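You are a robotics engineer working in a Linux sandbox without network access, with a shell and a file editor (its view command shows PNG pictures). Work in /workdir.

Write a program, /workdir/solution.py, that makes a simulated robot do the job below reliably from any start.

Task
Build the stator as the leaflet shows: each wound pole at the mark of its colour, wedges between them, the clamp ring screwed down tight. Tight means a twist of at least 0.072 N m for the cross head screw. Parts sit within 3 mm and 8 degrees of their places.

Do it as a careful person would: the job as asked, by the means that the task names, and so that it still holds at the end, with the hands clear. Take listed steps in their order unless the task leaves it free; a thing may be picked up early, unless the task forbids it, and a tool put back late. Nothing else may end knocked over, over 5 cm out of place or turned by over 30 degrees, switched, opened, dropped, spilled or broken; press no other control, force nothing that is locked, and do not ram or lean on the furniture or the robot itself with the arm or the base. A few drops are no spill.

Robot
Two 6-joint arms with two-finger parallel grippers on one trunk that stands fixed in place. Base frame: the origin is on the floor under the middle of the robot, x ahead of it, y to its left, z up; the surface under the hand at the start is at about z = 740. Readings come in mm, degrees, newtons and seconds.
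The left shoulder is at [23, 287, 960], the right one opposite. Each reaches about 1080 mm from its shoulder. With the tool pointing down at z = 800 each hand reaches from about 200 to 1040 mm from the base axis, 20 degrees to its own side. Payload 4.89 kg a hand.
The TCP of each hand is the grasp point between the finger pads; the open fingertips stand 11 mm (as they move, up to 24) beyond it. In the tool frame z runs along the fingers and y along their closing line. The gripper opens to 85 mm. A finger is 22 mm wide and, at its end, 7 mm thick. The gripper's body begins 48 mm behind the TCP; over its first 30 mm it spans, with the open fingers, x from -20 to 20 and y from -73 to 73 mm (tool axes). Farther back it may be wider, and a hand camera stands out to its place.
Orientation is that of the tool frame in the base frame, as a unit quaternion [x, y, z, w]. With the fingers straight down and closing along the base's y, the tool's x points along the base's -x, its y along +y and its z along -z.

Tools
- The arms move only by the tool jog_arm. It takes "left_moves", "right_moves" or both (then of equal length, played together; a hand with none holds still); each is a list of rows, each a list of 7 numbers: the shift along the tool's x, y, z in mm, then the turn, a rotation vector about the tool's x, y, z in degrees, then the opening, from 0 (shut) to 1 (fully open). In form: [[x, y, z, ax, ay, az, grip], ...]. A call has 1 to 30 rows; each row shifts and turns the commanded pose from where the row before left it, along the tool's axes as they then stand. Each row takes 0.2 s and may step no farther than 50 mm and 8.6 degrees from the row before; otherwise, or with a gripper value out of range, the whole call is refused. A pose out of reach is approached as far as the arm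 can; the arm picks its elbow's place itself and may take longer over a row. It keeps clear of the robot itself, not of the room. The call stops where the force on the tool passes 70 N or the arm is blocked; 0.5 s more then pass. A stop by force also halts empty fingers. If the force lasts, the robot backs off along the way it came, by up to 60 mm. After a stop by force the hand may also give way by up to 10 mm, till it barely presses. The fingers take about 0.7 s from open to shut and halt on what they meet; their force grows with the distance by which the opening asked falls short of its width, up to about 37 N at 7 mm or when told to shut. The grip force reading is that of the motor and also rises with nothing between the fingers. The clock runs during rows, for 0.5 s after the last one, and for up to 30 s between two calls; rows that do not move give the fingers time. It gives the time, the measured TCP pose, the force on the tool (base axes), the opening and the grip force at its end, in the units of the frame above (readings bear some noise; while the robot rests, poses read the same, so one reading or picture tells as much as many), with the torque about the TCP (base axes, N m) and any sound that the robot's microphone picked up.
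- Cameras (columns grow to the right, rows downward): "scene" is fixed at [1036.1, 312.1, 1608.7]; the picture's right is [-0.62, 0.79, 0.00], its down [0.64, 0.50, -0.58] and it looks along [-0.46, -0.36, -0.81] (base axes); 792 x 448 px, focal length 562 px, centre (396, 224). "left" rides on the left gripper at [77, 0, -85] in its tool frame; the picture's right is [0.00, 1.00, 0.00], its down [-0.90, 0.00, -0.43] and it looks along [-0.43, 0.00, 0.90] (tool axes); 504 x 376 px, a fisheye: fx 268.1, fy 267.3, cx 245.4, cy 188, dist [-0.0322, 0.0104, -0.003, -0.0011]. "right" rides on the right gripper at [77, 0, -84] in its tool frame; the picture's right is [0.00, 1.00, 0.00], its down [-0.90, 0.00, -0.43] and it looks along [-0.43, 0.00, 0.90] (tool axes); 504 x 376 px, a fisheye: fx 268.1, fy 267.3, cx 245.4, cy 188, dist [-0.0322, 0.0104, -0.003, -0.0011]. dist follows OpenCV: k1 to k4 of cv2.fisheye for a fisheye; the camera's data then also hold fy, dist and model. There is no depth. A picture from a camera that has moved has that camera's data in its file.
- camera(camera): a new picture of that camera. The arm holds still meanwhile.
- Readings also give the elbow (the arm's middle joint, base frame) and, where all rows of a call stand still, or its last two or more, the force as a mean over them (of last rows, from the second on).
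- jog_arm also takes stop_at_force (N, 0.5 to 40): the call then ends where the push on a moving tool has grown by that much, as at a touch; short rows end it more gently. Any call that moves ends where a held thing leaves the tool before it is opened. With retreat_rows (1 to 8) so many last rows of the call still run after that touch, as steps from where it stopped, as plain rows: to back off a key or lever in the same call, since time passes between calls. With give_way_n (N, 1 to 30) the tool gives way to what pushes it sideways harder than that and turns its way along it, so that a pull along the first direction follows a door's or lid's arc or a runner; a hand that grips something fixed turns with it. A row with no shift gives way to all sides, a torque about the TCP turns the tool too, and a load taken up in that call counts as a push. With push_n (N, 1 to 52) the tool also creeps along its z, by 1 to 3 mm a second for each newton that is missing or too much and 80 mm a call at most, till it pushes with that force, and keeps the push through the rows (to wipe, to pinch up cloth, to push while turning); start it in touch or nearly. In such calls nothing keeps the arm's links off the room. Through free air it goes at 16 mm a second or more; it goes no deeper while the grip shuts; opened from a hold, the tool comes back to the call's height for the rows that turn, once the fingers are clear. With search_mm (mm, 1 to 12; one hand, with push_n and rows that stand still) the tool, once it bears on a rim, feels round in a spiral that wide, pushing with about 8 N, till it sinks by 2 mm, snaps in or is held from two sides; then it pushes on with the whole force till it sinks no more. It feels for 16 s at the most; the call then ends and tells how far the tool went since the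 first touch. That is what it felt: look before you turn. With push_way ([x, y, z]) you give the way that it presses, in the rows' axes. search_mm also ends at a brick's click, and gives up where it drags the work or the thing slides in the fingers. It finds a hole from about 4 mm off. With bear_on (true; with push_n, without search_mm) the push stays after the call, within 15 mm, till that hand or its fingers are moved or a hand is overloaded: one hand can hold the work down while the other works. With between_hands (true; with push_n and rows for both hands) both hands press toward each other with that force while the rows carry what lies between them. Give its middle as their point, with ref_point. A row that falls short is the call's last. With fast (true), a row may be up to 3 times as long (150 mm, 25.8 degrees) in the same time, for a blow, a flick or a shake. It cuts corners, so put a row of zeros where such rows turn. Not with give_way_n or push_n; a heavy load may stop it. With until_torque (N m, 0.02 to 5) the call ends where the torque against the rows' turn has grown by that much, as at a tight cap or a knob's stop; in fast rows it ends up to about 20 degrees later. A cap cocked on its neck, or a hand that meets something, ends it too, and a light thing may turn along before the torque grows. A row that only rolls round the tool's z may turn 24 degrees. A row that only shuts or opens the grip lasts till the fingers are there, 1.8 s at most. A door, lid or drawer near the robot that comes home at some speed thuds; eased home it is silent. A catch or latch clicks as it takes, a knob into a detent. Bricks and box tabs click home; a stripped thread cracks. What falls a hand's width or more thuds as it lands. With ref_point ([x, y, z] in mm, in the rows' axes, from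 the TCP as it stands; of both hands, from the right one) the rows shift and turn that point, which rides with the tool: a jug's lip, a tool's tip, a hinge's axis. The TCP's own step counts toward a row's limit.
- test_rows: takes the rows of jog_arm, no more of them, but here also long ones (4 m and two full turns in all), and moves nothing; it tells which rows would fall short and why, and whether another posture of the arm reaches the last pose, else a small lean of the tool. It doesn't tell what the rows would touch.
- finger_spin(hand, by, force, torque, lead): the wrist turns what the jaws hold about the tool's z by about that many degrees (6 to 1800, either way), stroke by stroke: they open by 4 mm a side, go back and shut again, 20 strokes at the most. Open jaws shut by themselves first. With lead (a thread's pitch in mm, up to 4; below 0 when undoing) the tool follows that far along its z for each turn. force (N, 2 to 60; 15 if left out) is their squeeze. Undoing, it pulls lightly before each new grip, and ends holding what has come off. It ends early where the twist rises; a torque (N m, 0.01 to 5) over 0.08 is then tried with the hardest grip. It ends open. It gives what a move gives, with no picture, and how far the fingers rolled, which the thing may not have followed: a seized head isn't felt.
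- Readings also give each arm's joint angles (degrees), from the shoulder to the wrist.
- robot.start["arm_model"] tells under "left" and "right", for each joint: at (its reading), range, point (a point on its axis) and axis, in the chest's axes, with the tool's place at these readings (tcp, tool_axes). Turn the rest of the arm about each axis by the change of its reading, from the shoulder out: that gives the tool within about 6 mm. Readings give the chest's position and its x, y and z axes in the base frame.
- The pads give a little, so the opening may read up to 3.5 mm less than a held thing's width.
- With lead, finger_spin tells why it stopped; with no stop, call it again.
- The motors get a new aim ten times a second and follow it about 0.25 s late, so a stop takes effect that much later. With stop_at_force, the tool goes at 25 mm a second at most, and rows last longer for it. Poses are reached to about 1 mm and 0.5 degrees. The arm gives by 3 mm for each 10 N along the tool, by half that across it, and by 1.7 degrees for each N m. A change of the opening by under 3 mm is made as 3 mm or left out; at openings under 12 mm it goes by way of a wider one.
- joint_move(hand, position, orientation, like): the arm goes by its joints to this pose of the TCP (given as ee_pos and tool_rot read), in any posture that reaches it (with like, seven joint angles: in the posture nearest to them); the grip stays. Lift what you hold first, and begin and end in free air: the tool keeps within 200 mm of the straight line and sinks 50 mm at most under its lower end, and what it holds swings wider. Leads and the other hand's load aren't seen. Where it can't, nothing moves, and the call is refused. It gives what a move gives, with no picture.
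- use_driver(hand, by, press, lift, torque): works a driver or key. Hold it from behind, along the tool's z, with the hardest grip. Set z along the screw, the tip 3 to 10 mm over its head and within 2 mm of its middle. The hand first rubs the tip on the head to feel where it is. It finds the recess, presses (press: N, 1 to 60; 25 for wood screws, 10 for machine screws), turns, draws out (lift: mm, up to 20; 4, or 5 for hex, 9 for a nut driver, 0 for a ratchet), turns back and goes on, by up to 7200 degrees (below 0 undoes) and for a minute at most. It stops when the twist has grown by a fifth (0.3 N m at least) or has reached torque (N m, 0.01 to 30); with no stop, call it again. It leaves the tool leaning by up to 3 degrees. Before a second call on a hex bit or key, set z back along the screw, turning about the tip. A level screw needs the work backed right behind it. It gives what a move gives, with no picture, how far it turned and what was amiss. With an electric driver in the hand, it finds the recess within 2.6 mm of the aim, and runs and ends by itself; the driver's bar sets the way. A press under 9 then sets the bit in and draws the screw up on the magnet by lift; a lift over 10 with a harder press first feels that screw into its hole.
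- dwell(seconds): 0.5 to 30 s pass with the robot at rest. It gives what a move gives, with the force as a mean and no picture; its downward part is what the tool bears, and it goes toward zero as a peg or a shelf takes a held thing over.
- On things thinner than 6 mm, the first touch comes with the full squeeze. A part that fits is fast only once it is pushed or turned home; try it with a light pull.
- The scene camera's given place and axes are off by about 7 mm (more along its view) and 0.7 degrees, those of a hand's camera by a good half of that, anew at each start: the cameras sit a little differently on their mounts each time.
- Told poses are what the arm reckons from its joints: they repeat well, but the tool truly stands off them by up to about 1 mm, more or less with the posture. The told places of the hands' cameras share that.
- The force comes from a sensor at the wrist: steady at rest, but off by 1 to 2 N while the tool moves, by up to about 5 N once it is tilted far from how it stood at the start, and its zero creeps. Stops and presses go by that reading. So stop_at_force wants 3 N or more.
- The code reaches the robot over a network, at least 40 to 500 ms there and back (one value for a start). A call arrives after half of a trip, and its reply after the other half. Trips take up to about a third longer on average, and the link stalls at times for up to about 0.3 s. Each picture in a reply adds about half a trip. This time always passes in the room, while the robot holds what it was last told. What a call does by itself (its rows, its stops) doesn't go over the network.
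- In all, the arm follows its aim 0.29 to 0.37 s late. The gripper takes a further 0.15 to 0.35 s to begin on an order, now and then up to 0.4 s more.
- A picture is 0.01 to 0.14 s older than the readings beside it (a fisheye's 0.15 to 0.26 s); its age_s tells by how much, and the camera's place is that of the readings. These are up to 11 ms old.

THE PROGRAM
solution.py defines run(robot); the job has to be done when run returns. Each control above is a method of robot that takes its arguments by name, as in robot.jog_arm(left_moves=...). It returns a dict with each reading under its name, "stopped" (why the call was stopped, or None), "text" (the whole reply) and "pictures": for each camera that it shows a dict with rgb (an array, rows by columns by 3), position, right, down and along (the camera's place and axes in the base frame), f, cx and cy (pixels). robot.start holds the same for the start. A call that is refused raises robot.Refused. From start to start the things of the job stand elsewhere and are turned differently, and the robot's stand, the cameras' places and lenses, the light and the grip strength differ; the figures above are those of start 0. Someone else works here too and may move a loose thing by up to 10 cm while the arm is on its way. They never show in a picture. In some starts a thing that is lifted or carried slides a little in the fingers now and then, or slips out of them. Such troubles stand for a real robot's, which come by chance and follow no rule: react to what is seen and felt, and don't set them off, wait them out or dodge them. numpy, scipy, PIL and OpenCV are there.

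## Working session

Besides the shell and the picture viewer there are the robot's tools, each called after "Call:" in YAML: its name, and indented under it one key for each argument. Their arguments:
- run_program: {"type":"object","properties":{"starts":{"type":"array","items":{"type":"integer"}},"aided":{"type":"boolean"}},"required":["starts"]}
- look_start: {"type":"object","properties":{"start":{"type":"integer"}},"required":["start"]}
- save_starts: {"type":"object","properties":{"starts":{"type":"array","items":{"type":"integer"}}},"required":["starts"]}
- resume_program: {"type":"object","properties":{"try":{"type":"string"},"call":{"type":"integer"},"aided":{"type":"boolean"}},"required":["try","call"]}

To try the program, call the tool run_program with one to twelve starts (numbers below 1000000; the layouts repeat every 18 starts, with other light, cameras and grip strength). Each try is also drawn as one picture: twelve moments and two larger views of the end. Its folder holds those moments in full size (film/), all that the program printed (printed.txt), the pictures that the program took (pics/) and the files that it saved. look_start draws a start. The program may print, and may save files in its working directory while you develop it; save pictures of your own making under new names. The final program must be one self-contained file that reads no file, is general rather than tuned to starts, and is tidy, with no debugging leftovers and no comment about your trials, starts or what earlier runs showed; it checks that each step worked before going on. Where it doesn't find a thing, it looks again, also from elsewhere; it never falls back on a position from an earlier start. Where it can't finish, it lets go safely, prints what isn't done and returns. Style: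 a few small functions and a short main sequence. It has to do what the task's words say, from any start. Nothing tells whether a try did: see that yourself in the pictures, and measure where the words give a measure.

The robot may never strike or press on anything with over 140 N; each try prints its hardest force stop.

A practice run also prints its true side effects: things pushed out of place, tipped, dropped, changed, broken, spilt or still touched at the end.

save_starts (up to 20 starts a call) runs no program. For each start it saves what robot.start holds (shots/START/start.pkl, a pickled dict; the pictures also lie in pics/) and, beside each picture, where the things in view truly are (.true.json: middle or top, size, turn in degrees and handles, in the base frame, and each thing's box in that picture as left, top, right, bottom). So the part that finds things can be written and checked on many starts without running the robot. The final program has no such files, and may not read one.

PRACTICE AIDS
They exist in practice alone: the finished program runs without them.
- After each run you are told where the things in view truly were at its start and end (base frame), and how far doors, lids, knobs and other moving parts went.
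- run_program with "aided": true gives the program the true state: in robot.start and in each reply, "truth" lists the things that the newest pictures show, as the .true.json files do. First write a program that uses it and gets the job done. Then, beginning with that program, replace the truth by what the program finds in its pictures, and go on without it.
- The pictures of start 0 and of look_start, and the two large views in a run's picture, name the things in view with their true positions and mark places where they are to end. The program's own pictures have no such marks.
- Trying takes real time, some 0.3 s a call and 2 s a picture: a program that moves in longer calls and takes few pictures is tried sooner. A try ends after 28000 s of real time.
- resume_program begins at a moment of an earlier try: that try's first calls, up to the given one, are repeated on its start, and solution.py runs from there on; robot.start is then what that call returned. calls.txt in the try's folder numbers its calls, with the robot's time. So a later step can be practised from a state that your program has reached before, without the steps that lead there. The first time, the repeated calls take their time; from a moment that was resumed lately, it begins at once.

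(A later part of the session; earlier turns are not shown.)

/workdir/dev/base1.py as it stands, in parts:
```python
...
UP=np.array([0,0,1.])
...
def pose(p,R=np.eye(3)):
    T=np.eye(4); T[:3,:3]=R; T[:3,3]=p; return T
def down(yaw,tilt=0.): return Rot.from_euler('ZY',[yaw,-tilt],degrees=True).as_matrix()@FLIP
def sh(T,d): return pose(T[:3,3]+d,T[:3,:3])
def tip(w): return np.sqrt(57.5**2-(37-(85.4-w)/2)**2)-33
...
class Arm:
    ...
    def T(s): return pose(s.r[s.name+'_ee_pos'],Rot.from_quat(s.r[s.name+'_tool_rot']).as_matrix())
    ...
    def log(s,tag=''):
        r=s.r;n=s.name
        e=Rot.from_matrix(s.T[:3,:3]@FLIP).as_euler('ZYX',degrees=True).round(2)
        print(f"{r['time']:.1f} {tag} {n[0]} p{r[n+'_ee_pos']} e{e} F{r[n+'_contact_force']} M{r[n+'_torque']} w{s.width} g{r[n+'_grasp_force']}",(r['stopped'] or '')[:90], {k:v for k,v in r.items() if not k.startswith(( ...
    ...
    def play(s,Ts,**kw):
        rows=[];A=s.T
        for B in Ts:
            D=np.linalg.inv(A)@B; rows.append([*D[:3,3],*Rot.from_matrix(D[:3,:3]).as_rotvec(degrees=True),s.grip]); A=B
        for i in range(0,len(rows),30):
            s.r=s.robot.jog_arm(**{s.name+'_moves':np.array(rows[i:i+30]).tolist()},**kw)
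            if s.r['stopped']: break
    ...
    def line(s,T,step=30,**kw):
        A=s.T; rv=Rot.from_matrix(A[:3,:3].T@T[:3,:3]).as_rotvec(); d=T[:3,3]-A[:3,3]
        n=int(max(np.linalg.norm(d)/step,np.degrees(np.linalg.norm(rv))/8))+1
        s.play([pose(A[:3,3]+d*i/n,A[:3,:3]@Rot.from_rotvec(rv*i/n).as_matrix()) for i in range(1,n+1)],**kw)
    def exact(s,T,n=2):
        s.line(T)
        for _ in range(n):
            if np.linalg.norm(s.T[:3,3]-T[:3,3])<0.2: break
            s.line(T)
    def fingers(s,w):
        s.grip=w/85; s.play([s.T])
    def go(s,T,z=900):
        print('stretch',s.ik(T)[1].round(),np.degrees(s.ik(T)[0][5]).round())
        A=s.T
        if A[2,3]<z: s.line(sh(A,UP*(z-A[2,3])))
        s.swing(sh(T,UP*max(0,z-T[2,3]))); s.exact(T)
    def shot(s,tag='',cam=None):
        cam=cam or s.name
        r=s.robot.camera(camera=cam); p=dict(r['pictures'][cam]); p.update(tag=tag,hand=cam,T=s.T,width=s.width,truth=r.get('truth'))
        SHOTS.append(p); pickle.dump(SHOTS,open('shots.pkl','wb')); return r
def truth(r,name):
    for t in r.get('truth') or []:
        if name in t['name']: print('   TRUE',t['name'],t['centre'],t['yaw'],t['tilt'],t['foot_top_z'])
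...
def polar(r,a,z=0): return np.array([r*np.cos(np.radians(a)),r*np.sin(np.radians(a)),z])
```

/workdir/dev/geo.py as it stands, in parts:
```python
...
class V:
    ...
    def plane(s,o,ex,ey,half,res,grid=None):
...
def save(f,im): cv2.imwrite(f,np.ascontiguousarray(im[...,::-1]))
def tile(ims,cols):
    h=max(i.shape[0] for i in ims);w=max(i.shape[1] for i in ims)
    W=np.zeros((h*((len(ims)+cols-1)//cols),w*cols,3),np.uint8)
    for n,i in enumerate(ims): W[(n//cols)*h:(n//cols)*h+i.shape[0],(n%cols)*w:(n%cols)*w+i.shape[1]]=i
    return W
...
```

Call:
run_program:
  starts: [1]
  aided: true

```text
start 1: the program ran to its end; ended at 187 s after 127 calls; force stops 0; side effects: none; picture: runs/006_start1/film.png
truly, at the start (base frame, mm): insulating disc middle [818.0, -200.0, 749.0], turned 121.0 degrees; red wound pole middle [754.0, 17.0, 768.0], turned -112.0 degrees; yellow wound pole middle [802.0, -80.0, 768.0], turned -70.0 degrees; blue wound pole middle [950.0, -95.0, 768.0], turned -57.0 degrees; red wound pole middle [862.0, -67.0, 768.0], turned -67.0 degrees; yellow wound pole middle [743.0, 95.0, 768.0], turned -119.0 degrees; blue wound pole middle [920.0, 66.0, 768.0], turned -103.0 degrees; slot wedge middle [500.0, 6.0, 771.0], turned -90.0 degrees; slot wedge middle [450.0, 6.0, 771.0], turned -90.0 degrees; slot wedge middle [400.0, 6.0, 771.0], turned -90.0 degrees; slot wedge middle [500.0, -44.0, 771.0], turned -90.0 degrees; slot wedge middle [450.0, -44.0, 771.0], turned -90.0 degrees; slot wedge middle [400.0, -44.0, 771.0], turned -90.0 degrees; clamp ring middle [453.0, -192.0, 745.0], turned -114.0 degrees; cross head screw middle [506.0, 75.0, 753.0], turned -180.0 degrees; cross head screw middle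 [470.0, 75.0, 753.0], turned -180.0 degrees
truly, at the end (base frame, mm): insulating disc middle [660.0, -114.0, 757.0], turned 120.0 degrees; red wound pole middle [703.0, -114.0, 778.0], turned 0.0 degrees; yellow wound pole middle [681.0, -78.0, 778.0], turned 60.0 degrees; blue wound pole middle [950.0, -95.0, 768.0], turned -57.0 degrees; red wound pole middle [618.0, -115.0, 778.0], turned 180.0 degrees; yellow wound pole middle [638.0, -151.0, 778.0], turned -120.0 degrees; blue wound pole middle [920.0, 66.0, 768.0], turned -103.0 degrees; slot wedge middle [500.0, 6.0, 771.0], turned -90.0 degrees; slot wedge middle [450.0, 6.0, 771.0], turned -90.0 degrees; slot wedge middle [400.0, 6.0, 771.0], turned -90.0 degrees; slot wedge middle [500.0, -44.0, 771.0], turned -90.0 degrees; slot wedge middle [450.0, -44.0, 771.0], turned -90.0 degrees; slot wedge middle [400.0, -44.0, 771.0], turned -90.0 degrees; clamp ring middle [453.0, -192.0, 745.0], turned -114.0 degrees; cross head screw middle [506.0, 75.0, 753.0], turned -180.0 degrees; leaflet middle [706.0, -434.0, 873.0], turned 175.0 degrees
[0.0, 0.0, 0.2] M[0.0, -0.01, 0.01] w29.7 g0.1  
134.2 at r p[801.7, -79.4, 808.9] e[20.04  0.09  0.13] F[-0.1, -0.2, -0.3] M[0.05, -0.04, 0.02] w29.7 g0.0  
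135.6 shut r p[801.6, -79.3, 809.8] e[20.04  0.09  0.13] F[-0.3, 0.0, 1.8] M[-0.01, 0.01, 0.0] w12.0 g22.9  
stretch 613.0 132.0
144.6 over r p[681.3, -79.1, 865.0] e[ 1.4998e+02 -2.0000e-02  3.6000e-01] F[-0.1, 0.4, -1.7] M[-0.05, -0.02, -0.01] w12.0 g22.5  
146.8 near r p[680.6, -79.3, 852.2] e[ 1.4998e+02 -8.0000e-02  1.4000e-01] F[0.0, -2.6, -2.3] M[-0.14, -0.02, 0.02] w12.0 g22.3  
[680.55      -79.4063559 819.3      ]
151.3 down r p[680.9, -79.2, 819.6] e[ 1.4998e+02 -2.2000e-01  6.0000e-02] F[-0.2, -0.5, -0.1] M[-0.08, -0.06, 0.01] w12.0 g22.9 stopped in row 18 (right hand): the force on the tool changed by as much as was asked; the 
   TRUE red wound pole [703.0, -114.0, 778.0] 0.0 0 [750.0, 807.0]
   TRUE yellow wound pole [681.0, -78.0, 778.0] 60.0 0 [750.0, 807.0]
   TRUE blue wound pole [950.0, -95.0, 768.0] -57.0 0 [740.0, 797.0]
   TRUE red wound pole [618.0, -115.0, 778.0] 180.0 0 [750.0, 807.0]
   TRUE yellow wound pole [743.0, 95.0, 768.0] -119.0 0 [740.0, 797.0]
   TRUE blue wound pole [920.0, 66.0, 768.0] -103.0 0 [740.0, 797.0]
stretch 755.0 -57.0
165.1 above r p[743.2, 96.2, 834.2] e[-28.82   0.03   0.11] F[-0.1, -0.2, 0.0] M[0.02, -0.02, 0.02] w30.4 g0.2  
168.0 at r p[743.3, 95.9, 809.4] e[-29.07   0.25   0.05] F[0.1, -0.2, -0.5] M[0.01, -0.01, 0.01] w30.4 g0.0  
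169.4 shut r p[743.2, 95.8, 809.7] e[-29.07  -0.09  -0.33] F[-0.4, -0.7, 1.1] M[-0.06, -0.04, 0.0] w12.0 g23.0  
stretch 545.0 -43.0
176.6 over r p[639.4, -150.4, 864.4] e[-30.13  -0.14  -0.08] F[0.2, -0.2, -1.9] M[0.02, 0.02, 0.02] w12.0 g23.1  
179.7 near r p[638.8, -150.4, 852.5] e[-3.013e+01 -1.100e-01  3.000e-02] F[0.6, 0.1, -2.0] M[0.0, 0.01, -0.01] w12.0 g22.3  
[ 639.45      -150.5936441  819.3      ]
184.3 down r p[639.1, -150.8, 819.3] e[-30.13  -0.14  -0.08] F[0.2, 0.1, -1.9] M[0.01, -0.03, -0.01] w12.0 g23.1 stopped in row 19 (right hand): the force on the tool changed by as much as was asked; the 
   TRUE red wound pole [703.0, -114.0, 778.0] 0.0 0 [750.0, 807.0]
   TRUE yellow wound pole [681.0, -78.0, 778.0] 60.0 0 [750.0, 807.0]
   TRUE blue wound pole [950.0, -95.0, 768.0] -57.0 0 [740.0, 797.0]
   TRUE red wound pole [618.0, -115.0, 778.0] 180.0 0 [750.0, 807.0]
   TRUE yellow wound pole [638.0, -151.0, 778.0] -120.0 0 [750.0, 807.0]
   TRUE blue wound pole [920.0, 66.0, 768.0] -103.0 0 [740.0, 797.0]
```

```bash
cd /workdir; cat $(ls -d runs/* | tail -1)/printed.txt | grep -v "TRUE.*768"
```

```text
stretch 682.0 4.0
25.8 at r p[817.7, -199.9, 766.4] e[ 1.021e+01 -1.100e-01 -1.000e-02] F[-0.3, 0.1, 0.1] M[-0.01, -0.07, -0.01] w60.5 g0.0  
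27.9 shut r p[818.3, -199.8, 766.2] e[ 1.021e+01 -1.100e-01 -1.000e-02] F[-0.1, -0.1, -0.1] M[0.02, -0.03, 0.0] w40.5 g22.2  
stretch 571.0 -6.0
34.5 over r p[660.1, -114.8, 829.7] e[10.21 -0.09 -0.24] F[0.0, -0.3, -0.8] M[0.04, -0.01, 0.01] w40.5 g22.8  
39.8 down r p[660.0, -114.9, 774.2] e[ 9.76  0.01 -0.11] F[-0.1, -0.1, 0.2] M[0.06, -0.06, -0.01] w40.5 g22.5 stopped in row 11 (right hand): the force on the tool changed by as much as was asked; the 
   TRUE insulating disc [660.0, -114.0, 757.0] 120.0 0 [748.0, 766.0]
stretch 720.0 -45.0
50.5 above r p[754.9, 18.9, 834.7] e[-21.56   0.05  -0.36] F[0.2, -0.2, -0.3] M[0.04, 0.0, 0.01] w30.4 g0.0  
53.5 at r p[754.3, 17.9, 808.7] e[-22.15   0.05  -0.36] F[-0.1, 0.0, 0.1] M[-0.01, -0.04, 0.02] w30.4 g0.1  
54.9 shut r p[754.6, 18.1, 809.6] e[-22.15  -0.07  -0.34] F[-0.9, -0.2, 1.9] M[-0.02, -0.06, 0.02] w12.0 g22.7  
stretch 615.0 75.0
63.4 over r p[701.2, -114.6, 864.2] e[90.32  0.    0.  ] F[-0.8, -0.1, -2.0] M[0.02, -0.14, 0.0] w12.0 g22.4  
66.5 near r p[701.0, -114.5, 852.3] e[89.92  0.    0.16] F[-0.8, -0.2, -2.2] M[-0.03, -0.02, -0.01] w12.0 g22.7  
[ 701.1 -115.   819.3]
71.2 down r p[701.3, -115.0, 819.4] e[90.16  0.   -0.16] F[-0.5, -0.5, -2.3] M[-0.03, -0.12, 0.0] w12.0 g22.3 stopped in row 19 (right hand): the force on the tool changed by as much as was asked; the 
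   TRUE red wound pole [703.0, -114.0, 778.0] 0.0 0 [750.0, 807.0]
stretch 775.0 8.0
82.4 above r p[861.6, -65.7, 834.7] e[22.96  0.34  0.07] F[-0.2, 0.2, -0.1] M[-0.02, -0.06, 0.02] w29.7 g0.1  
85.4 at r p[861.2, -65.9, 809.5] e[ 2.296e+01 -1.100e-01 -2.000e-02] F[-0.3, -0.1, 0.3] M[0.0, -0.07, 0.0] w29.7 g0.0  
86.8 shut r p[861.1, -65.8, 809.6] e[22.96 -0.09 -0.14] F[-0.7, -1.2, 0.8] M[0.05, -0.1, -0.01] w12.0 g22.9  
stretch 543.0 -107.0
95.3 over r p[619.0, -114.7, 864.4] e[-90.   0.   0.] F[-0.1, -0.1, -2.2] M[0.01, -0.05, -0.01] w12.0 g23.2  
98.5 near r p[619.2, -115.0, 852.0] e[-9.016e+01  8.000e-02 -2.400e-01] F[1.7, -0.8, -2.1] M[-0.06, -0.12, -0.04] w12.0 g23.0  
[ 618.9 -115.   819.3]
99.9 down r p[619.5, -114.4, 849.8] e[-90.     0.16  -0.32] F[1.2, -0.5, -2.5] M[-0.06, -0.09, 0.0] w12.0 g22.3 stopped in row 4 (right hand): the force on the tool changed by as much as was asked; the  
116.9 search r p[619.6, -116.2, 819.5] e[-9.032e+01  1.050e+00 -8.000e-02] F[-0.4, 1.0, 0.3] M[-0.03, -0.05, -0.01] w12.0 g23.1 stopped in row 2 (right hand): it sank and bears again, or is held from two sides; the com {'the right tool went since the first touch': [0.7, -1.2, 0.0]}
time: 116.9
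left_ee_pos: [400.2, 399.6, 1098.5]
left_tool_rot: [0.001, 1.0, 0.001, 0.001]
left_contact_force: [0.2, 0.0, 0.0]
left_mean force: [-0.31, 0.2, 0.24]
left_torque: [0.01, 0.03, -0.02]
left_gripper_width: 85.1
left_grasp_force: 0.1
left_joint angles: [-19.6, -24.9, 0.0, 115.6, 90.9, 90.1, -19.8]
left_elbow: [-105.9, 353.0, 1345.1]
right_ee_pos: [619.6, -116.2, 819.5]
right_tool_rot: [0.7
118.1 down r p[619.6, -116.0, 819.4] e[-90.41   0.81  -0.16] F[-1.4, 0.3, 6.7] M[-0.15, 0.03, -0.01] w12.0 g23.1  
   TRUE red wound pole [703.0, -114.0, 778.0] 0.0 0 [750.0, 807.0]
   TRUE red wound pole [618.0, -115.0, 778.0] 180.0 0 [750.0, 807.0]
stretch 715.0 5.0
131.2 above r p[801.0, -78.5, 834.2] e[20.04 -0.23 -0.04] F[0.0, 0.0, 0.2] M[0.0, -0.01, 0.01] w29.7 g0.1  
134.2 at r p[801.7, -79.4, 808.9] e[20.04  0.09  0.13] F[-0.1, -0.2, -0.3] M[0.05, -0.04, 0.02] w29.7 g0.0  
135.6 shut r p[801.6, -79.3, 809.8] e[20.04  0.09  0.13] F[-0.3, 0.0, 1.8] M[-0.01, 0.01, 0.0] w12.0 g22.9  
stretch 613.0 132.0
144.6 over r p[681.3, -79.1, 865.0] e[ 1.4998e+02 -2.0000e-02  3.6000e-01] F[-0.1, 0.4, -1.7] M[-0.05, -0.02, -0.01] w12.0 g22.5  
146.8 near r p[680.6, -79.3, 852.2] e[ 1.4998e+02 -8.0000e-02  1.4000e-01] F[0.0, -2.6, -2.3] M[-0.14, -0.02, 0.02] w12.0 g22.3  
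[680.55      -79.4063559 819.3      ]
151.3 down r p[680.9, -79.2, 819.6] e[ 1.4998e+02 -2.2000e-01  6.0000e-02] F[-0.2, -0.5, -0.1] M[-0.08, -0.06, 0.01] w12.0 g22.9 stopped in row 18 (right hand): the force on the tool changed by as much as was asked; the 
   TRUE red wound pole [703.0, -114.0, 778.0] 0.0 0 [750.0, 807.0]
   TRUE yellow wound pole [681.0, -78.0, 778.0] 60.0 0 [750.0, 807.0]
   TRUE red wound pole [618.0, -115.0, 778.0] 180.0 0 [750.0, 807.0]
stretch 755.0 -57.0
165.1 above r p[743.2, 96.2, 834.2] e[-28.82   0.03   0.11] F[-0.1, -0.2, 0.0] M[0.02, -0.02, 0.02] w30.4 g0.2  
168.0 at r p[743.3, 95.9, 809.4] e[-29.07   0.25   0.05] F[0.1, -0.2, -0.5] M[0.01, -0.01, 0.01] w30.4 g0.0  
169.4 shut r p[743.2, 95.8, 809.7] e[-29.07  -0.09  -0.33] F[-0.4, -0.7, 1.1] M[-0.06, -0.04, 0.0] w12.0 g23.0  
stretch 545.0 -43.0
176.6 over r p[639.4, -150.4, 864.4] e[-30.13  -0.14  -0.08] F[0.2, -0.2, -1.9] M[0.02, 0.02, 0.02] w12.0 g23.1  
179.7 near r p[638.8, -150.4, 852.5] e[-3.013e+01 -1.100e-01  3.000e-02] F[0.6, 0.1, -2.0] M[0.0, 0.01, -0.01] w12.0 g22.3  
[ 639.45      -150.5936441  819.3      ]
184.3 down r p[639.1, -150.8, 819.3] e[-30.13  -0.14  -0.08] F[0.2, 0.1, -1.9] M[0.01, -0.03, -0.01] w12.0 g23.1 stopped in row 19 (right hand): the force on the tool changed by as much as was asked; the 
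   TRUE red wound pole [703.0, -114.0, 778.0] 0.0 0 [750.0, 807.0]
   TRUE yellow wound pole [681.0, -78.0, 778.0] 60.0 0 [750.0, 807.0]
   TRUE red wound pole [618.0, -115.0, 778.0] 180.0 0 [750.0, 807.0]
   TRUE yellow wound pole [638.0, -151.0, 778.0] -120.0 0 [750.0, 807.0]
```

```bash
cd /workdir; cat > dev/show.py <<'EOF'
import sys,glob; sys.path.insert(0,'/workdir/dev')
from geo import *
# show.py run scale cols idx...
d=sorted(glob.glob('/workdir/runs/*'))[-1] if sys.argv[1]=='last' else glob.glob(f'/workdir/runs/{sys.argv[1]}*')[0]
S=pickle.load(open(d+'/shots.pkl','rb')); print([(i,s['tag']) for i,s in enumerate(S)])
sc=float(sys.argv[2]); ims=[]
for i in sys.argv[4:]:
    im=cv2.resize(S[int(i)]['rgb'],None,fx=sc,fy=sc,interpolation=cv2.INTER_CUBIC); cv2.putText(im,i+' '+S[int(i)]['tag'],(5,18),0,0.6,(255,255,0)); ims.append(im)
if ims: save('/tmp/a.png',tile(ims,int(sys.argv[3])))
EOF
python3 dev/show.py 006 1.3 3 0 1 2 3 5 6 9 16 17
```

```text
[(0, 'hand'), (1, 'hand'), (2, 'hand'), (3, 'disc'), (4, 'placed'), (5, 'gripped'), (6, 'over'), (7, 'placed'), (8, 'gripped'), (9, 'over'), (10, 'stuck'), (11, 'placed'), (12, 'gripped'), (13, 'over'), (14, 'placed'), (15, 'gripped'), (16, 'over'), (17, 'placed')]
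```

View /tmp/a.png

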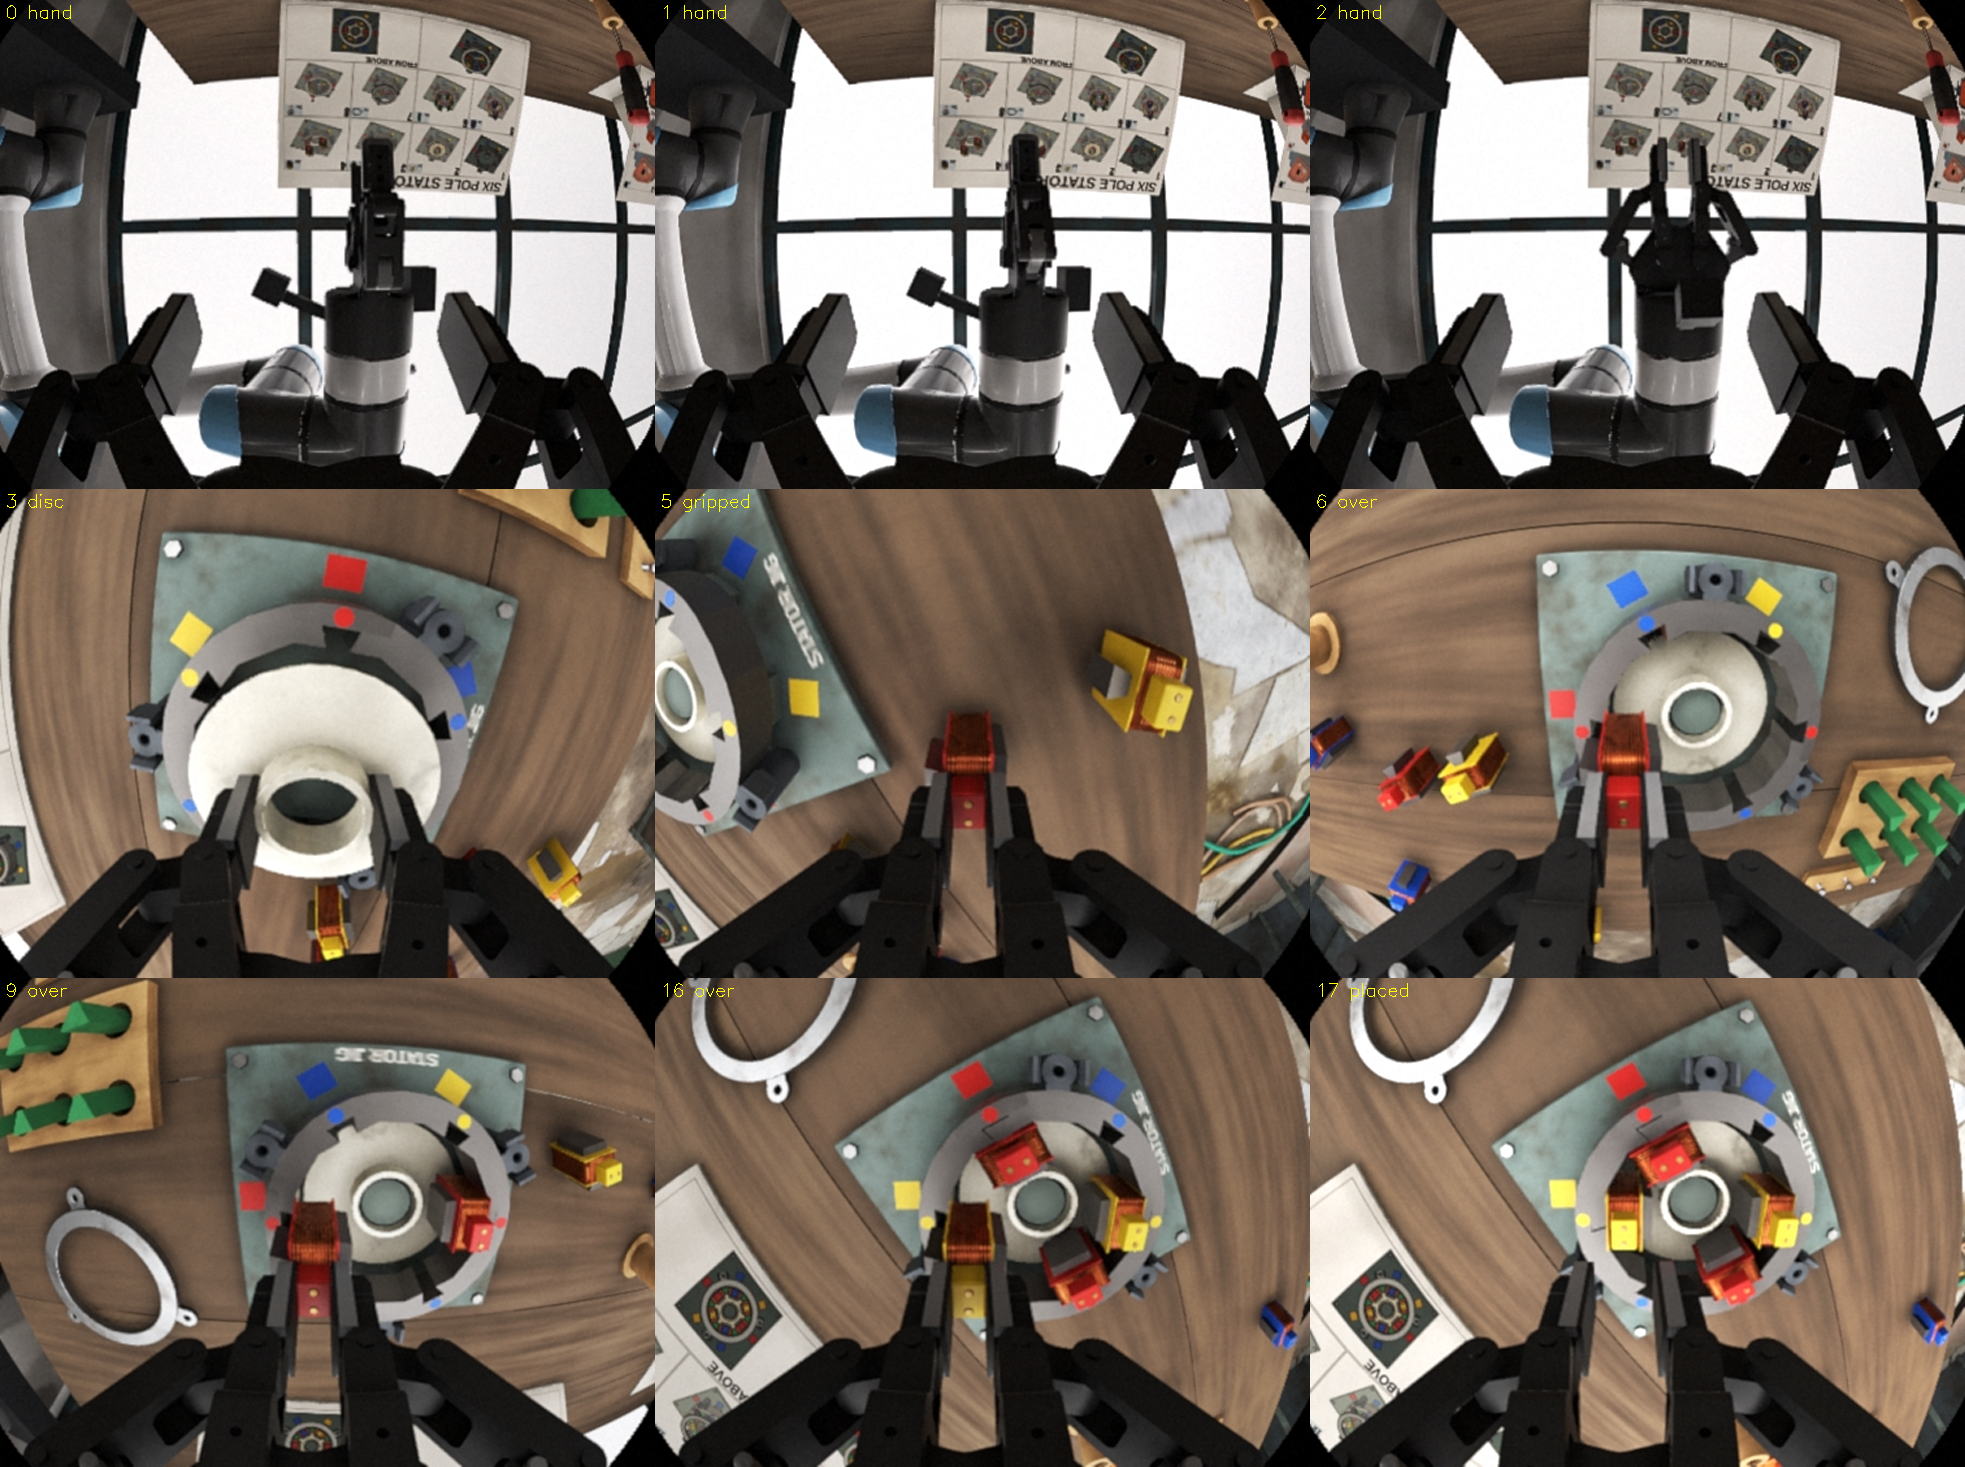

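```bash
cd /workdir; cat > /tmp/c5.py <<'EOF'
import sys; sys.path.insert(0,'/workdir/dev')
from geo import *
S=pickle.load(open('/workdir/runs/006_start1/shots.pkl','rb')); x=np.load('/tmp/c1.npy')
ims=[]
for i in (1,2):
    v=V(S[i],x[:6]); im=v.plane((600,-200,1030+100),[1,0,0],[0,0,1],160,0.4,20); ims.append((255*(im/255.)**0.55).astype(np.uint8))
save('/tmp/a.png',tile(ims,2))
EOF
python3 /tmp/c5.py; tail -2 runs/006_start1/calls.txt
cat dev/base1.py > solution.py; cat >> solution.py <<'EOF'
def gp(c,yaw,tilt,w,depth):
    """grasp pose with the pad's lower end `depth` beyond point c"""
    R=down(yaw,tilt); return pose(np.array(c,float)-R[:,2]*(tip(w)-depth),R)
def insert(a,P,f=8):
    a.line(sh(P,-UP*3),step=2,stop_at_force=4); a.log('down')
    if a.T[2,3]>P[2,3]+3:
        a.shot('stuck')
        a.play([a.T]*2,push_n=8,search_mm=2,push_way=(a.T[:3,:3].T@-UP).tolist()); a.log('search')
        a.line(sh(a.T,UP*(P[2,3]-3-a.T[2,3])),step=2,stop_at_force=f); a.log('down')
def pole(a,p,yaw,slot,flip,tilt):
    c=np.array([*p,793])-polar(1.2,yaw)
    a.fingers(30)
    G=gp(c,yaw+flip,tilt,12,5); a.go(sh(G,UP*25)); a.log('above'); a.exact(G); a.log('at')
    a.fingers(0); a.log('shut'); a.shot('gripped')
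    P=gp(H+polar(41.1,slot,803),slot+flip,tilt,12,5)
    a.go(sh(P,UP*45)); a.log('over'); a.shot('over'); a.exact(sh(P,UP*33)); a.log('near'); print(P[:3,3])
    insert(a,P)
    a.fingers(22); a.line(sh(a.T,UP*50)); a.shot('placed')
def wedge(a,p,slot,flip,push):
    a.fingers(26)
    G=gp([*p,799],-90+flip,0,14,12); a.go(sh(G,UP*25),870); a.exact(G); a.fingers(0); a.log('shut'); a.shot('wedge')
    P=gp(H+polar(44,slot,805),slot+flip,0,14,12)
    a.go(sh(P,UP*62),890); a.log('over'); a.shot('over'); a.exact(sh(P,UP*50)); a.log('near'); print(P[:3,3])
    insert(a,sh(P,UP*(3 if push else 18)))
    a.fingers(19); a.line(sh(a.T,UP*50)); truth(a.shot('placed'),'wedge')
def run(robot):
    a=Arm(robot,'right'); b=Arm(robot,'left')
    pole(a,(950,-95),-57,300,90,20)
    a.go(pose((380,-330,1100),down(0)))
    pole(b,(920,66),-103,120,90,15)
    b.go(pose((400,400,1100),down(0)))
    wedge(a,(500,6),30,90,False)
    wedge(a,(450,6),90,-90,True)
EOF
```

```text
126 187.1 s jog_arm
127 187.2 s camera
```

View /tmp/a.png

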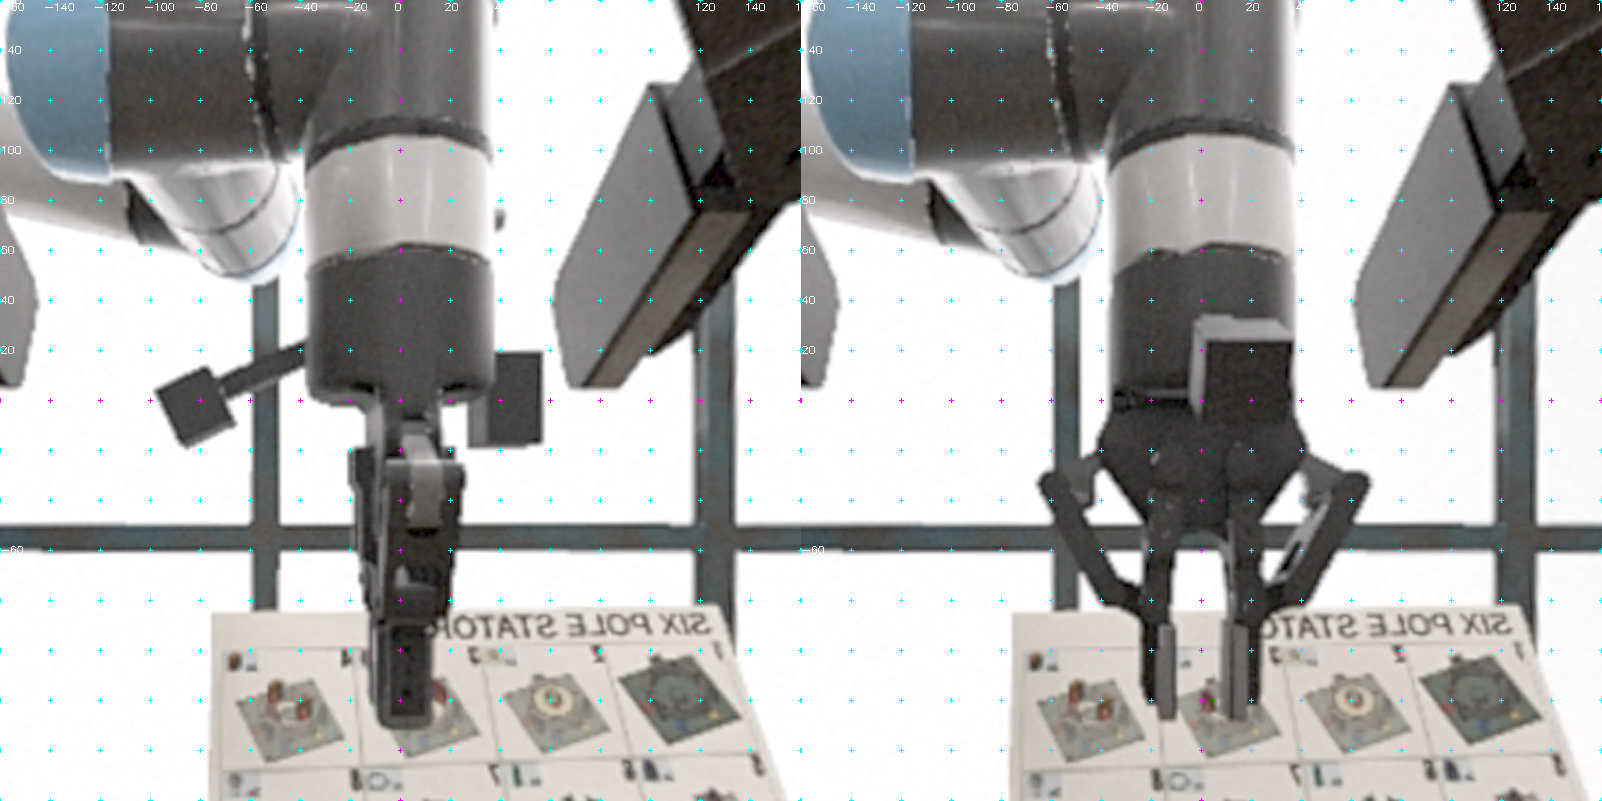

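Call:
resume_program:
  try: "runs/006_start1"
  call: 126
  aided: true

```text
start 1: the program ran to its end; ended at 349 s after 106 calls; force stops 1, the hardest at 92 N; side effects: none; picture: runs/007_start1/film.png
truly, at the start (base frame, mm): insulating disc middle [818.0, -200.0, 749.0], turned 121.0 degrees; red wound pole middle [754.0, 17.0, 768.0], turned -112.0 degrees; yellow wound pole middle [802.0, -80.0, 768.0], turned -70.0 degrees; blue wound pole middle [950.0, -95.0, 768.0], turned -57.0 degrees; red wound pole middle [862.0, -67.0, 768.0], turned -67.0 degrees; yellow wound pole middle [743.0, 95.0, 768.0], turned -119.0 degrees; blue wound pole middle [920.0, 66.0, 768.0], turned -103.0 degrees; slot wedge middle [500.0, 6.0, 771.0], turned -90.0 degrees; slot wedge middle [450.0, 6.0, 771.0], turned -90.0 degrees; slot wedge middle [400.0, 6.0, 771.0], turned -90.0 degrees; slot wedge middle [500.0, -44.0, 771.0], turned -90.0 degrees; slot wedge middle [450.0, -44.0, 771.0], turned -90.0 degrees; slot wedge middle [400.0, -44.0, 771.0], turned -90.0 degrees; clamp ring middle [453.0, -192.0, 745.0], turned -114.0 degrees; cross head screw middle [506.0, 75.0, 753.0], turned -180.0 degrees; cross head screw middle [470.0, 75.0, 753.0], turned -180.0 degrees
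truly, at the end (base frame, mm): insulating disc middle [660.0, -114.0, 757.0], turned 120.0 degrees; red wound pole middle [703.0, -114.0, 778.0], turned 0.0 degrees; yellow wound pole middle [682.0, -78.0, 778.0], turned 60.0 degrees; blue wound pole middle [681.0, -151.0, 778.0], turned -60.0 degrees; red wound pole middle [618.0, -115.0, 778.0], turned 180.0 degrees; yellow wound pole middle [638.0, -151.0, 778.0], turned -120.0 degrees; blue wound pole middle [639.0, -79.0, 778.0], turned 120.0 degrees; slot wedge middle [698.0, -92.0, 777.0], turned 29.0 degrees; slot wedge middle [660.0, -71.0, 777.0], turned 90.0 degrees; slot wedge middle [400.0, 6.0, 771.0], turned -90.0 degrees; slot wedge middle [500.0, -44.0, 771.0], turned -90.0 degrees; slot wedge middle [450.0, -44.0, 771.0], turned -90.0 degrees; slot wedge middle [400.0, -44.0, 771.0], turned -90.0 degrees; clamp ring middle [453.0, -192.0, 745.0], turned -114.0 degrees; cross head screw middle [506.0, 75.0, 753.0], turned -180.0 degrees; cross head screw middle [470.0, 75.0, 753.0], turned -180.0 degrees
84e+02 -6.0000e-02 -1.0000e-01] F[0.3, -0.3, -0.6] M[0.03, 0.02, -0.01] w14.0 g22.7  {'stops so far': '1, the hardest at 92 N'}
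290.3 near r p[698.0, -92.6, 868.1] e[ 1.201e+02  8.000e-02 -3.100e-01] F[0.6, 0.0, -0.4] M[-0.02, 0.07, 0.01] w14.0 g22.7  {'stops so far': '1, the hardest at 92 N'}
[698.10511777 -93.         817.48530247]
294.7 down r p[697.9, -92.7, 831.7] e[120.1   -0.14   0.21] F[0.5, 0.1, -0.2] M[-0.04, 0.04, 0.0] w14.0 g23.0  {'stops so far': '1, the hardest at 92 N'}
   TRUE slot wedge [698.0, -92.0, 777.0] 29.0 0 [750.0, 805.0]
   TRUE slot wedge [450.0, 6.0, 771.0] -90.0 0 [744.0, 799.0]
   TRUE slot wedge [400.0, 6.0, 771.0] -90.0 0 [744.0, 799.0]
   TRUE slot wedge [500.0, -44.0, 771.0] -90.0 0 [744.0, 799.0]
   TRUE slot wedge [450.0, -44.0, 771.0] -90.0 0 [744.0, 799.0]
   TRUE slot wedge [400.0, -44.0, 771.0] -90.0 0 [744.0, 799.0]
stretch 477.0 146.0
308.8 shut r p[449.6, 5.9, 812.2] e[1.7977e+02 1.1000e-01 1.1000e-01] F[0.4, 0.5, -0.2] M[-0.07, 0.05, 0.0] w14.0 g23.3  {'stops so far': '1, the hardest at 92 N'}
stretch 603.0 -19.0
318.5 over r p[660.2, -71.1, 879.8] e[ 0.11  0.   -0.34] F[0.1, -0.3, -0.3] M[0.05, -0.02, 0.0] w14.0 g22.9  {'stops so far': '1, the hardest at 92 N'}
321.7 near r p[659.8, -70.7, 867.2] e[-0.46 -0.57 -0.23] F[0.0, 0.2, -0.3] M[-0.05, -0.03, -0.02] w14.0 g23.0  {'stops so far': '1, the hardest at 92 N'}
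[660.         -71.         817.48530247]
326.5 down r p[660.0, -70.9, 831.3] e[ 0.   -0.23 -0.34] F[0.4, 0.1, 1.0] M[-0.04, 0.01, 0.0] w14.0 g22.7 stopped in row 21 (right hand): the force on the tool changed by as much as was asked; the {'stops so far': '1, the hardest at 92 N'}
344.1 search r p[660.0, -71.9, 831.2] e[-0.46 -0.11  0.12] F[4.3, 0.2, 7.0] M[-0.06, -0.05, 0.03] w14.0 g23.2  {'the right tool went since the first touch': [-0.1, -1.0, 0.1], 'stops so far': '1, the hardest at 92 N'}
345.6 down r p[659.7, -71.7, 831.3] e[-0.   -0.46  0.11] F[3.3, 1.2, 0.4] M[0.01, -0.02, -0.01] w14.0 g22.6 stopped in row 4 (right hand): the force on the tool changed by as much as was asked; the  {'stops so far': '1, the hardest at 92 N'}
   TRUE slot wedge [698.0, -92.0, 777.0] 29.0 0 [750.0, 805.0]
   TRUE slot wedge [660.0, -71.0, 777.0] 90.0 0 [750.0, 805.0]
   TRUE slot wedge [400.0, 6.0, 771.0] -90.0 0 [744.0, 799.0]
   TRUE slot wedge [500.0, -44.0, 771.0] -90.0 0 [744.0, 799.0]
   TRUE slot wedge [450.0, -44.0, 771.0] -90.0 0 [744.0, 799.0]
   TRUE slot wedge [400.0, -44.0, 771.0] -90.0 0 [744.0, 799.0]
```

```bash
cd /workdir; cat $(ls -d runs/* | tail -1)/printed.txt | grep -v "TRUE.*771" | head -24; python3 dev/show.py last 1.3 3 0 1 2 6 7 8 9 10 11
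```

```text
stretch 758.0 22.0
195.7 above r p[943.1, -94.4, 840.5] e[ 33.93 -19.38  -1.96] F[-1.7, 26.4, 21.7] M[-3.34, -0.28, 0.0] w32.0 g3.5  
198.7 at r p[943.0, -95.0, 810.4] e[ 33.16 -19.99  -0.67] F[-8.3, 40.7, 19.2] M[-4.08, -0.67, -0.43] w30.8 g0.3  
200.2 shut r p[943.7, -97.3, 814.8] e[ 33.04 -20.36  -0.64] F[-7.9, 36.3, 25.8] M[-4.07, -0.7, -0.46] w12.0 g22.7  
stretch 488.0 20.0
207.3 over r p[673.9, -153.5, 867.1] e[ 29.61 -19.55   0.07] F[0.1, 0.0, -2.1] M[-0.03, -0.03, 0.01] w12.0 g22.7  {'stops so far': '1, the hardest at 92 N'}
210.4 near r p[674.8, -154.0, 854.1] e[ 30.16 -20.    -0.14] F[0.1, 0.3, -1.8] M[-0.05, 0.0, -0.01] w12.0 g22.7  {'stops so far': '1, the hardest at 92 N'}
[ 674.77436822 -153.92820666  821.32327069]
214.6 down r p[675.0, -153.6, 824.3] e[ 29.72 -20.19   0.24] F[0.0, 0.5, 0.4] M[-0.07, -0.03, -0.02] w12.0 g22.3 stopped in row 18 (right hand): the force on the tool changed by as much as was asked; the {'stops so far': '1, the hardest at 92 N'}
stretch 433.0 8.0
stretch 761.0 1.0
233.7 above l p[915.1, 67.6, 837.2] e[-12.84 -14.94  -0.17] F[-0.4, -0.3, 0.0] M[0.05, -0.06, 0.02] w30.4 g0.1  {'stops so far': '1, the hardest at 92 N'}
236.7 at l p[915.4, 68.6, 811.7] e[-13.29 -14.95  -0.23] F[0.0, 0.2, 0.6] M[-0.02, 0.05, -0.02] w30.4 g0.1  {'stops so far': '1, the hardest at 92 N'}
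238.1 shut l p[915.3, 68.7, 811.7] e[-1.297e+01 -1.515e+01 -1.000e-02] F[-0.5, -0.3, 0.5] M[0.05, -0.02, 0.0] w12.0 g22.7  {'stops so far': '1, the hardest at 92 N'}
stretch 697.0 -125.0
247.0 over l p[643.4, -77.4, 867.3] e[-150.    -15.07   -0.59] F[0.3, -0.4, -1.7] M[0.09, 0.04, -0.03] w12.0 g22.4  {'stops so far': '1, the hardest at 92 N'}
250.2 near l p[643.6, -76.6, 855.3] e[-150.19  -14.75   -0.  ] F[0.4, 0.1, -1.5] M[0.01, 0.03, -0.01] w12.0 g22.9  {'stops so far': '1, the hardest at 92 N'}
[643.82063001 -76.88297149 821.83479767]
254.7 down l p[644.2, -76.5, 821.7] e[-150.04  -15.16   -0.25] F[0.8, 0.5, -1.9] M[0.08, -0.03, -0.02] w12.0 g23.0 stopped in row 19 (left hand): the force on the tool changed by as much as was asked; the  {'stops so far': '1, the hardest at 92 N'}
stretch 438.0 -20.0
stretch 512.0 -31.0
278.4 shut r p[500.0, 6.2, 810.9] e[0.12 0.34 0.23] F[0.3, 0.4, 0.1] M[-0.08, 0.0, 0.01] w14.0 g23.1  {'stops so far': '1, the hardest at 92 N'}
stretch 626.0 104.0
286.8 over r p[697.9, -92.7, 879.2] e[ 1.1984e+02 -6.0000e-02 -1.0000e-01] F[0.3, -0.3, -0.6] M[0.03, 0.02, -0.01] w14.0 g22.7  {'stops so far': '1, the hardest at 92 N'}
[(0, 'gripped'), (1, 'over'), (2, 'placed'), (3, 'gripped'), (4, 'over'), (5, 'placed'), (6, 'wedge'), (7, 'over'), (8, 'placed'), (9, 'wedge'), (10, 'over'), (11, 'stuck'), (12, 'placed')]
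```

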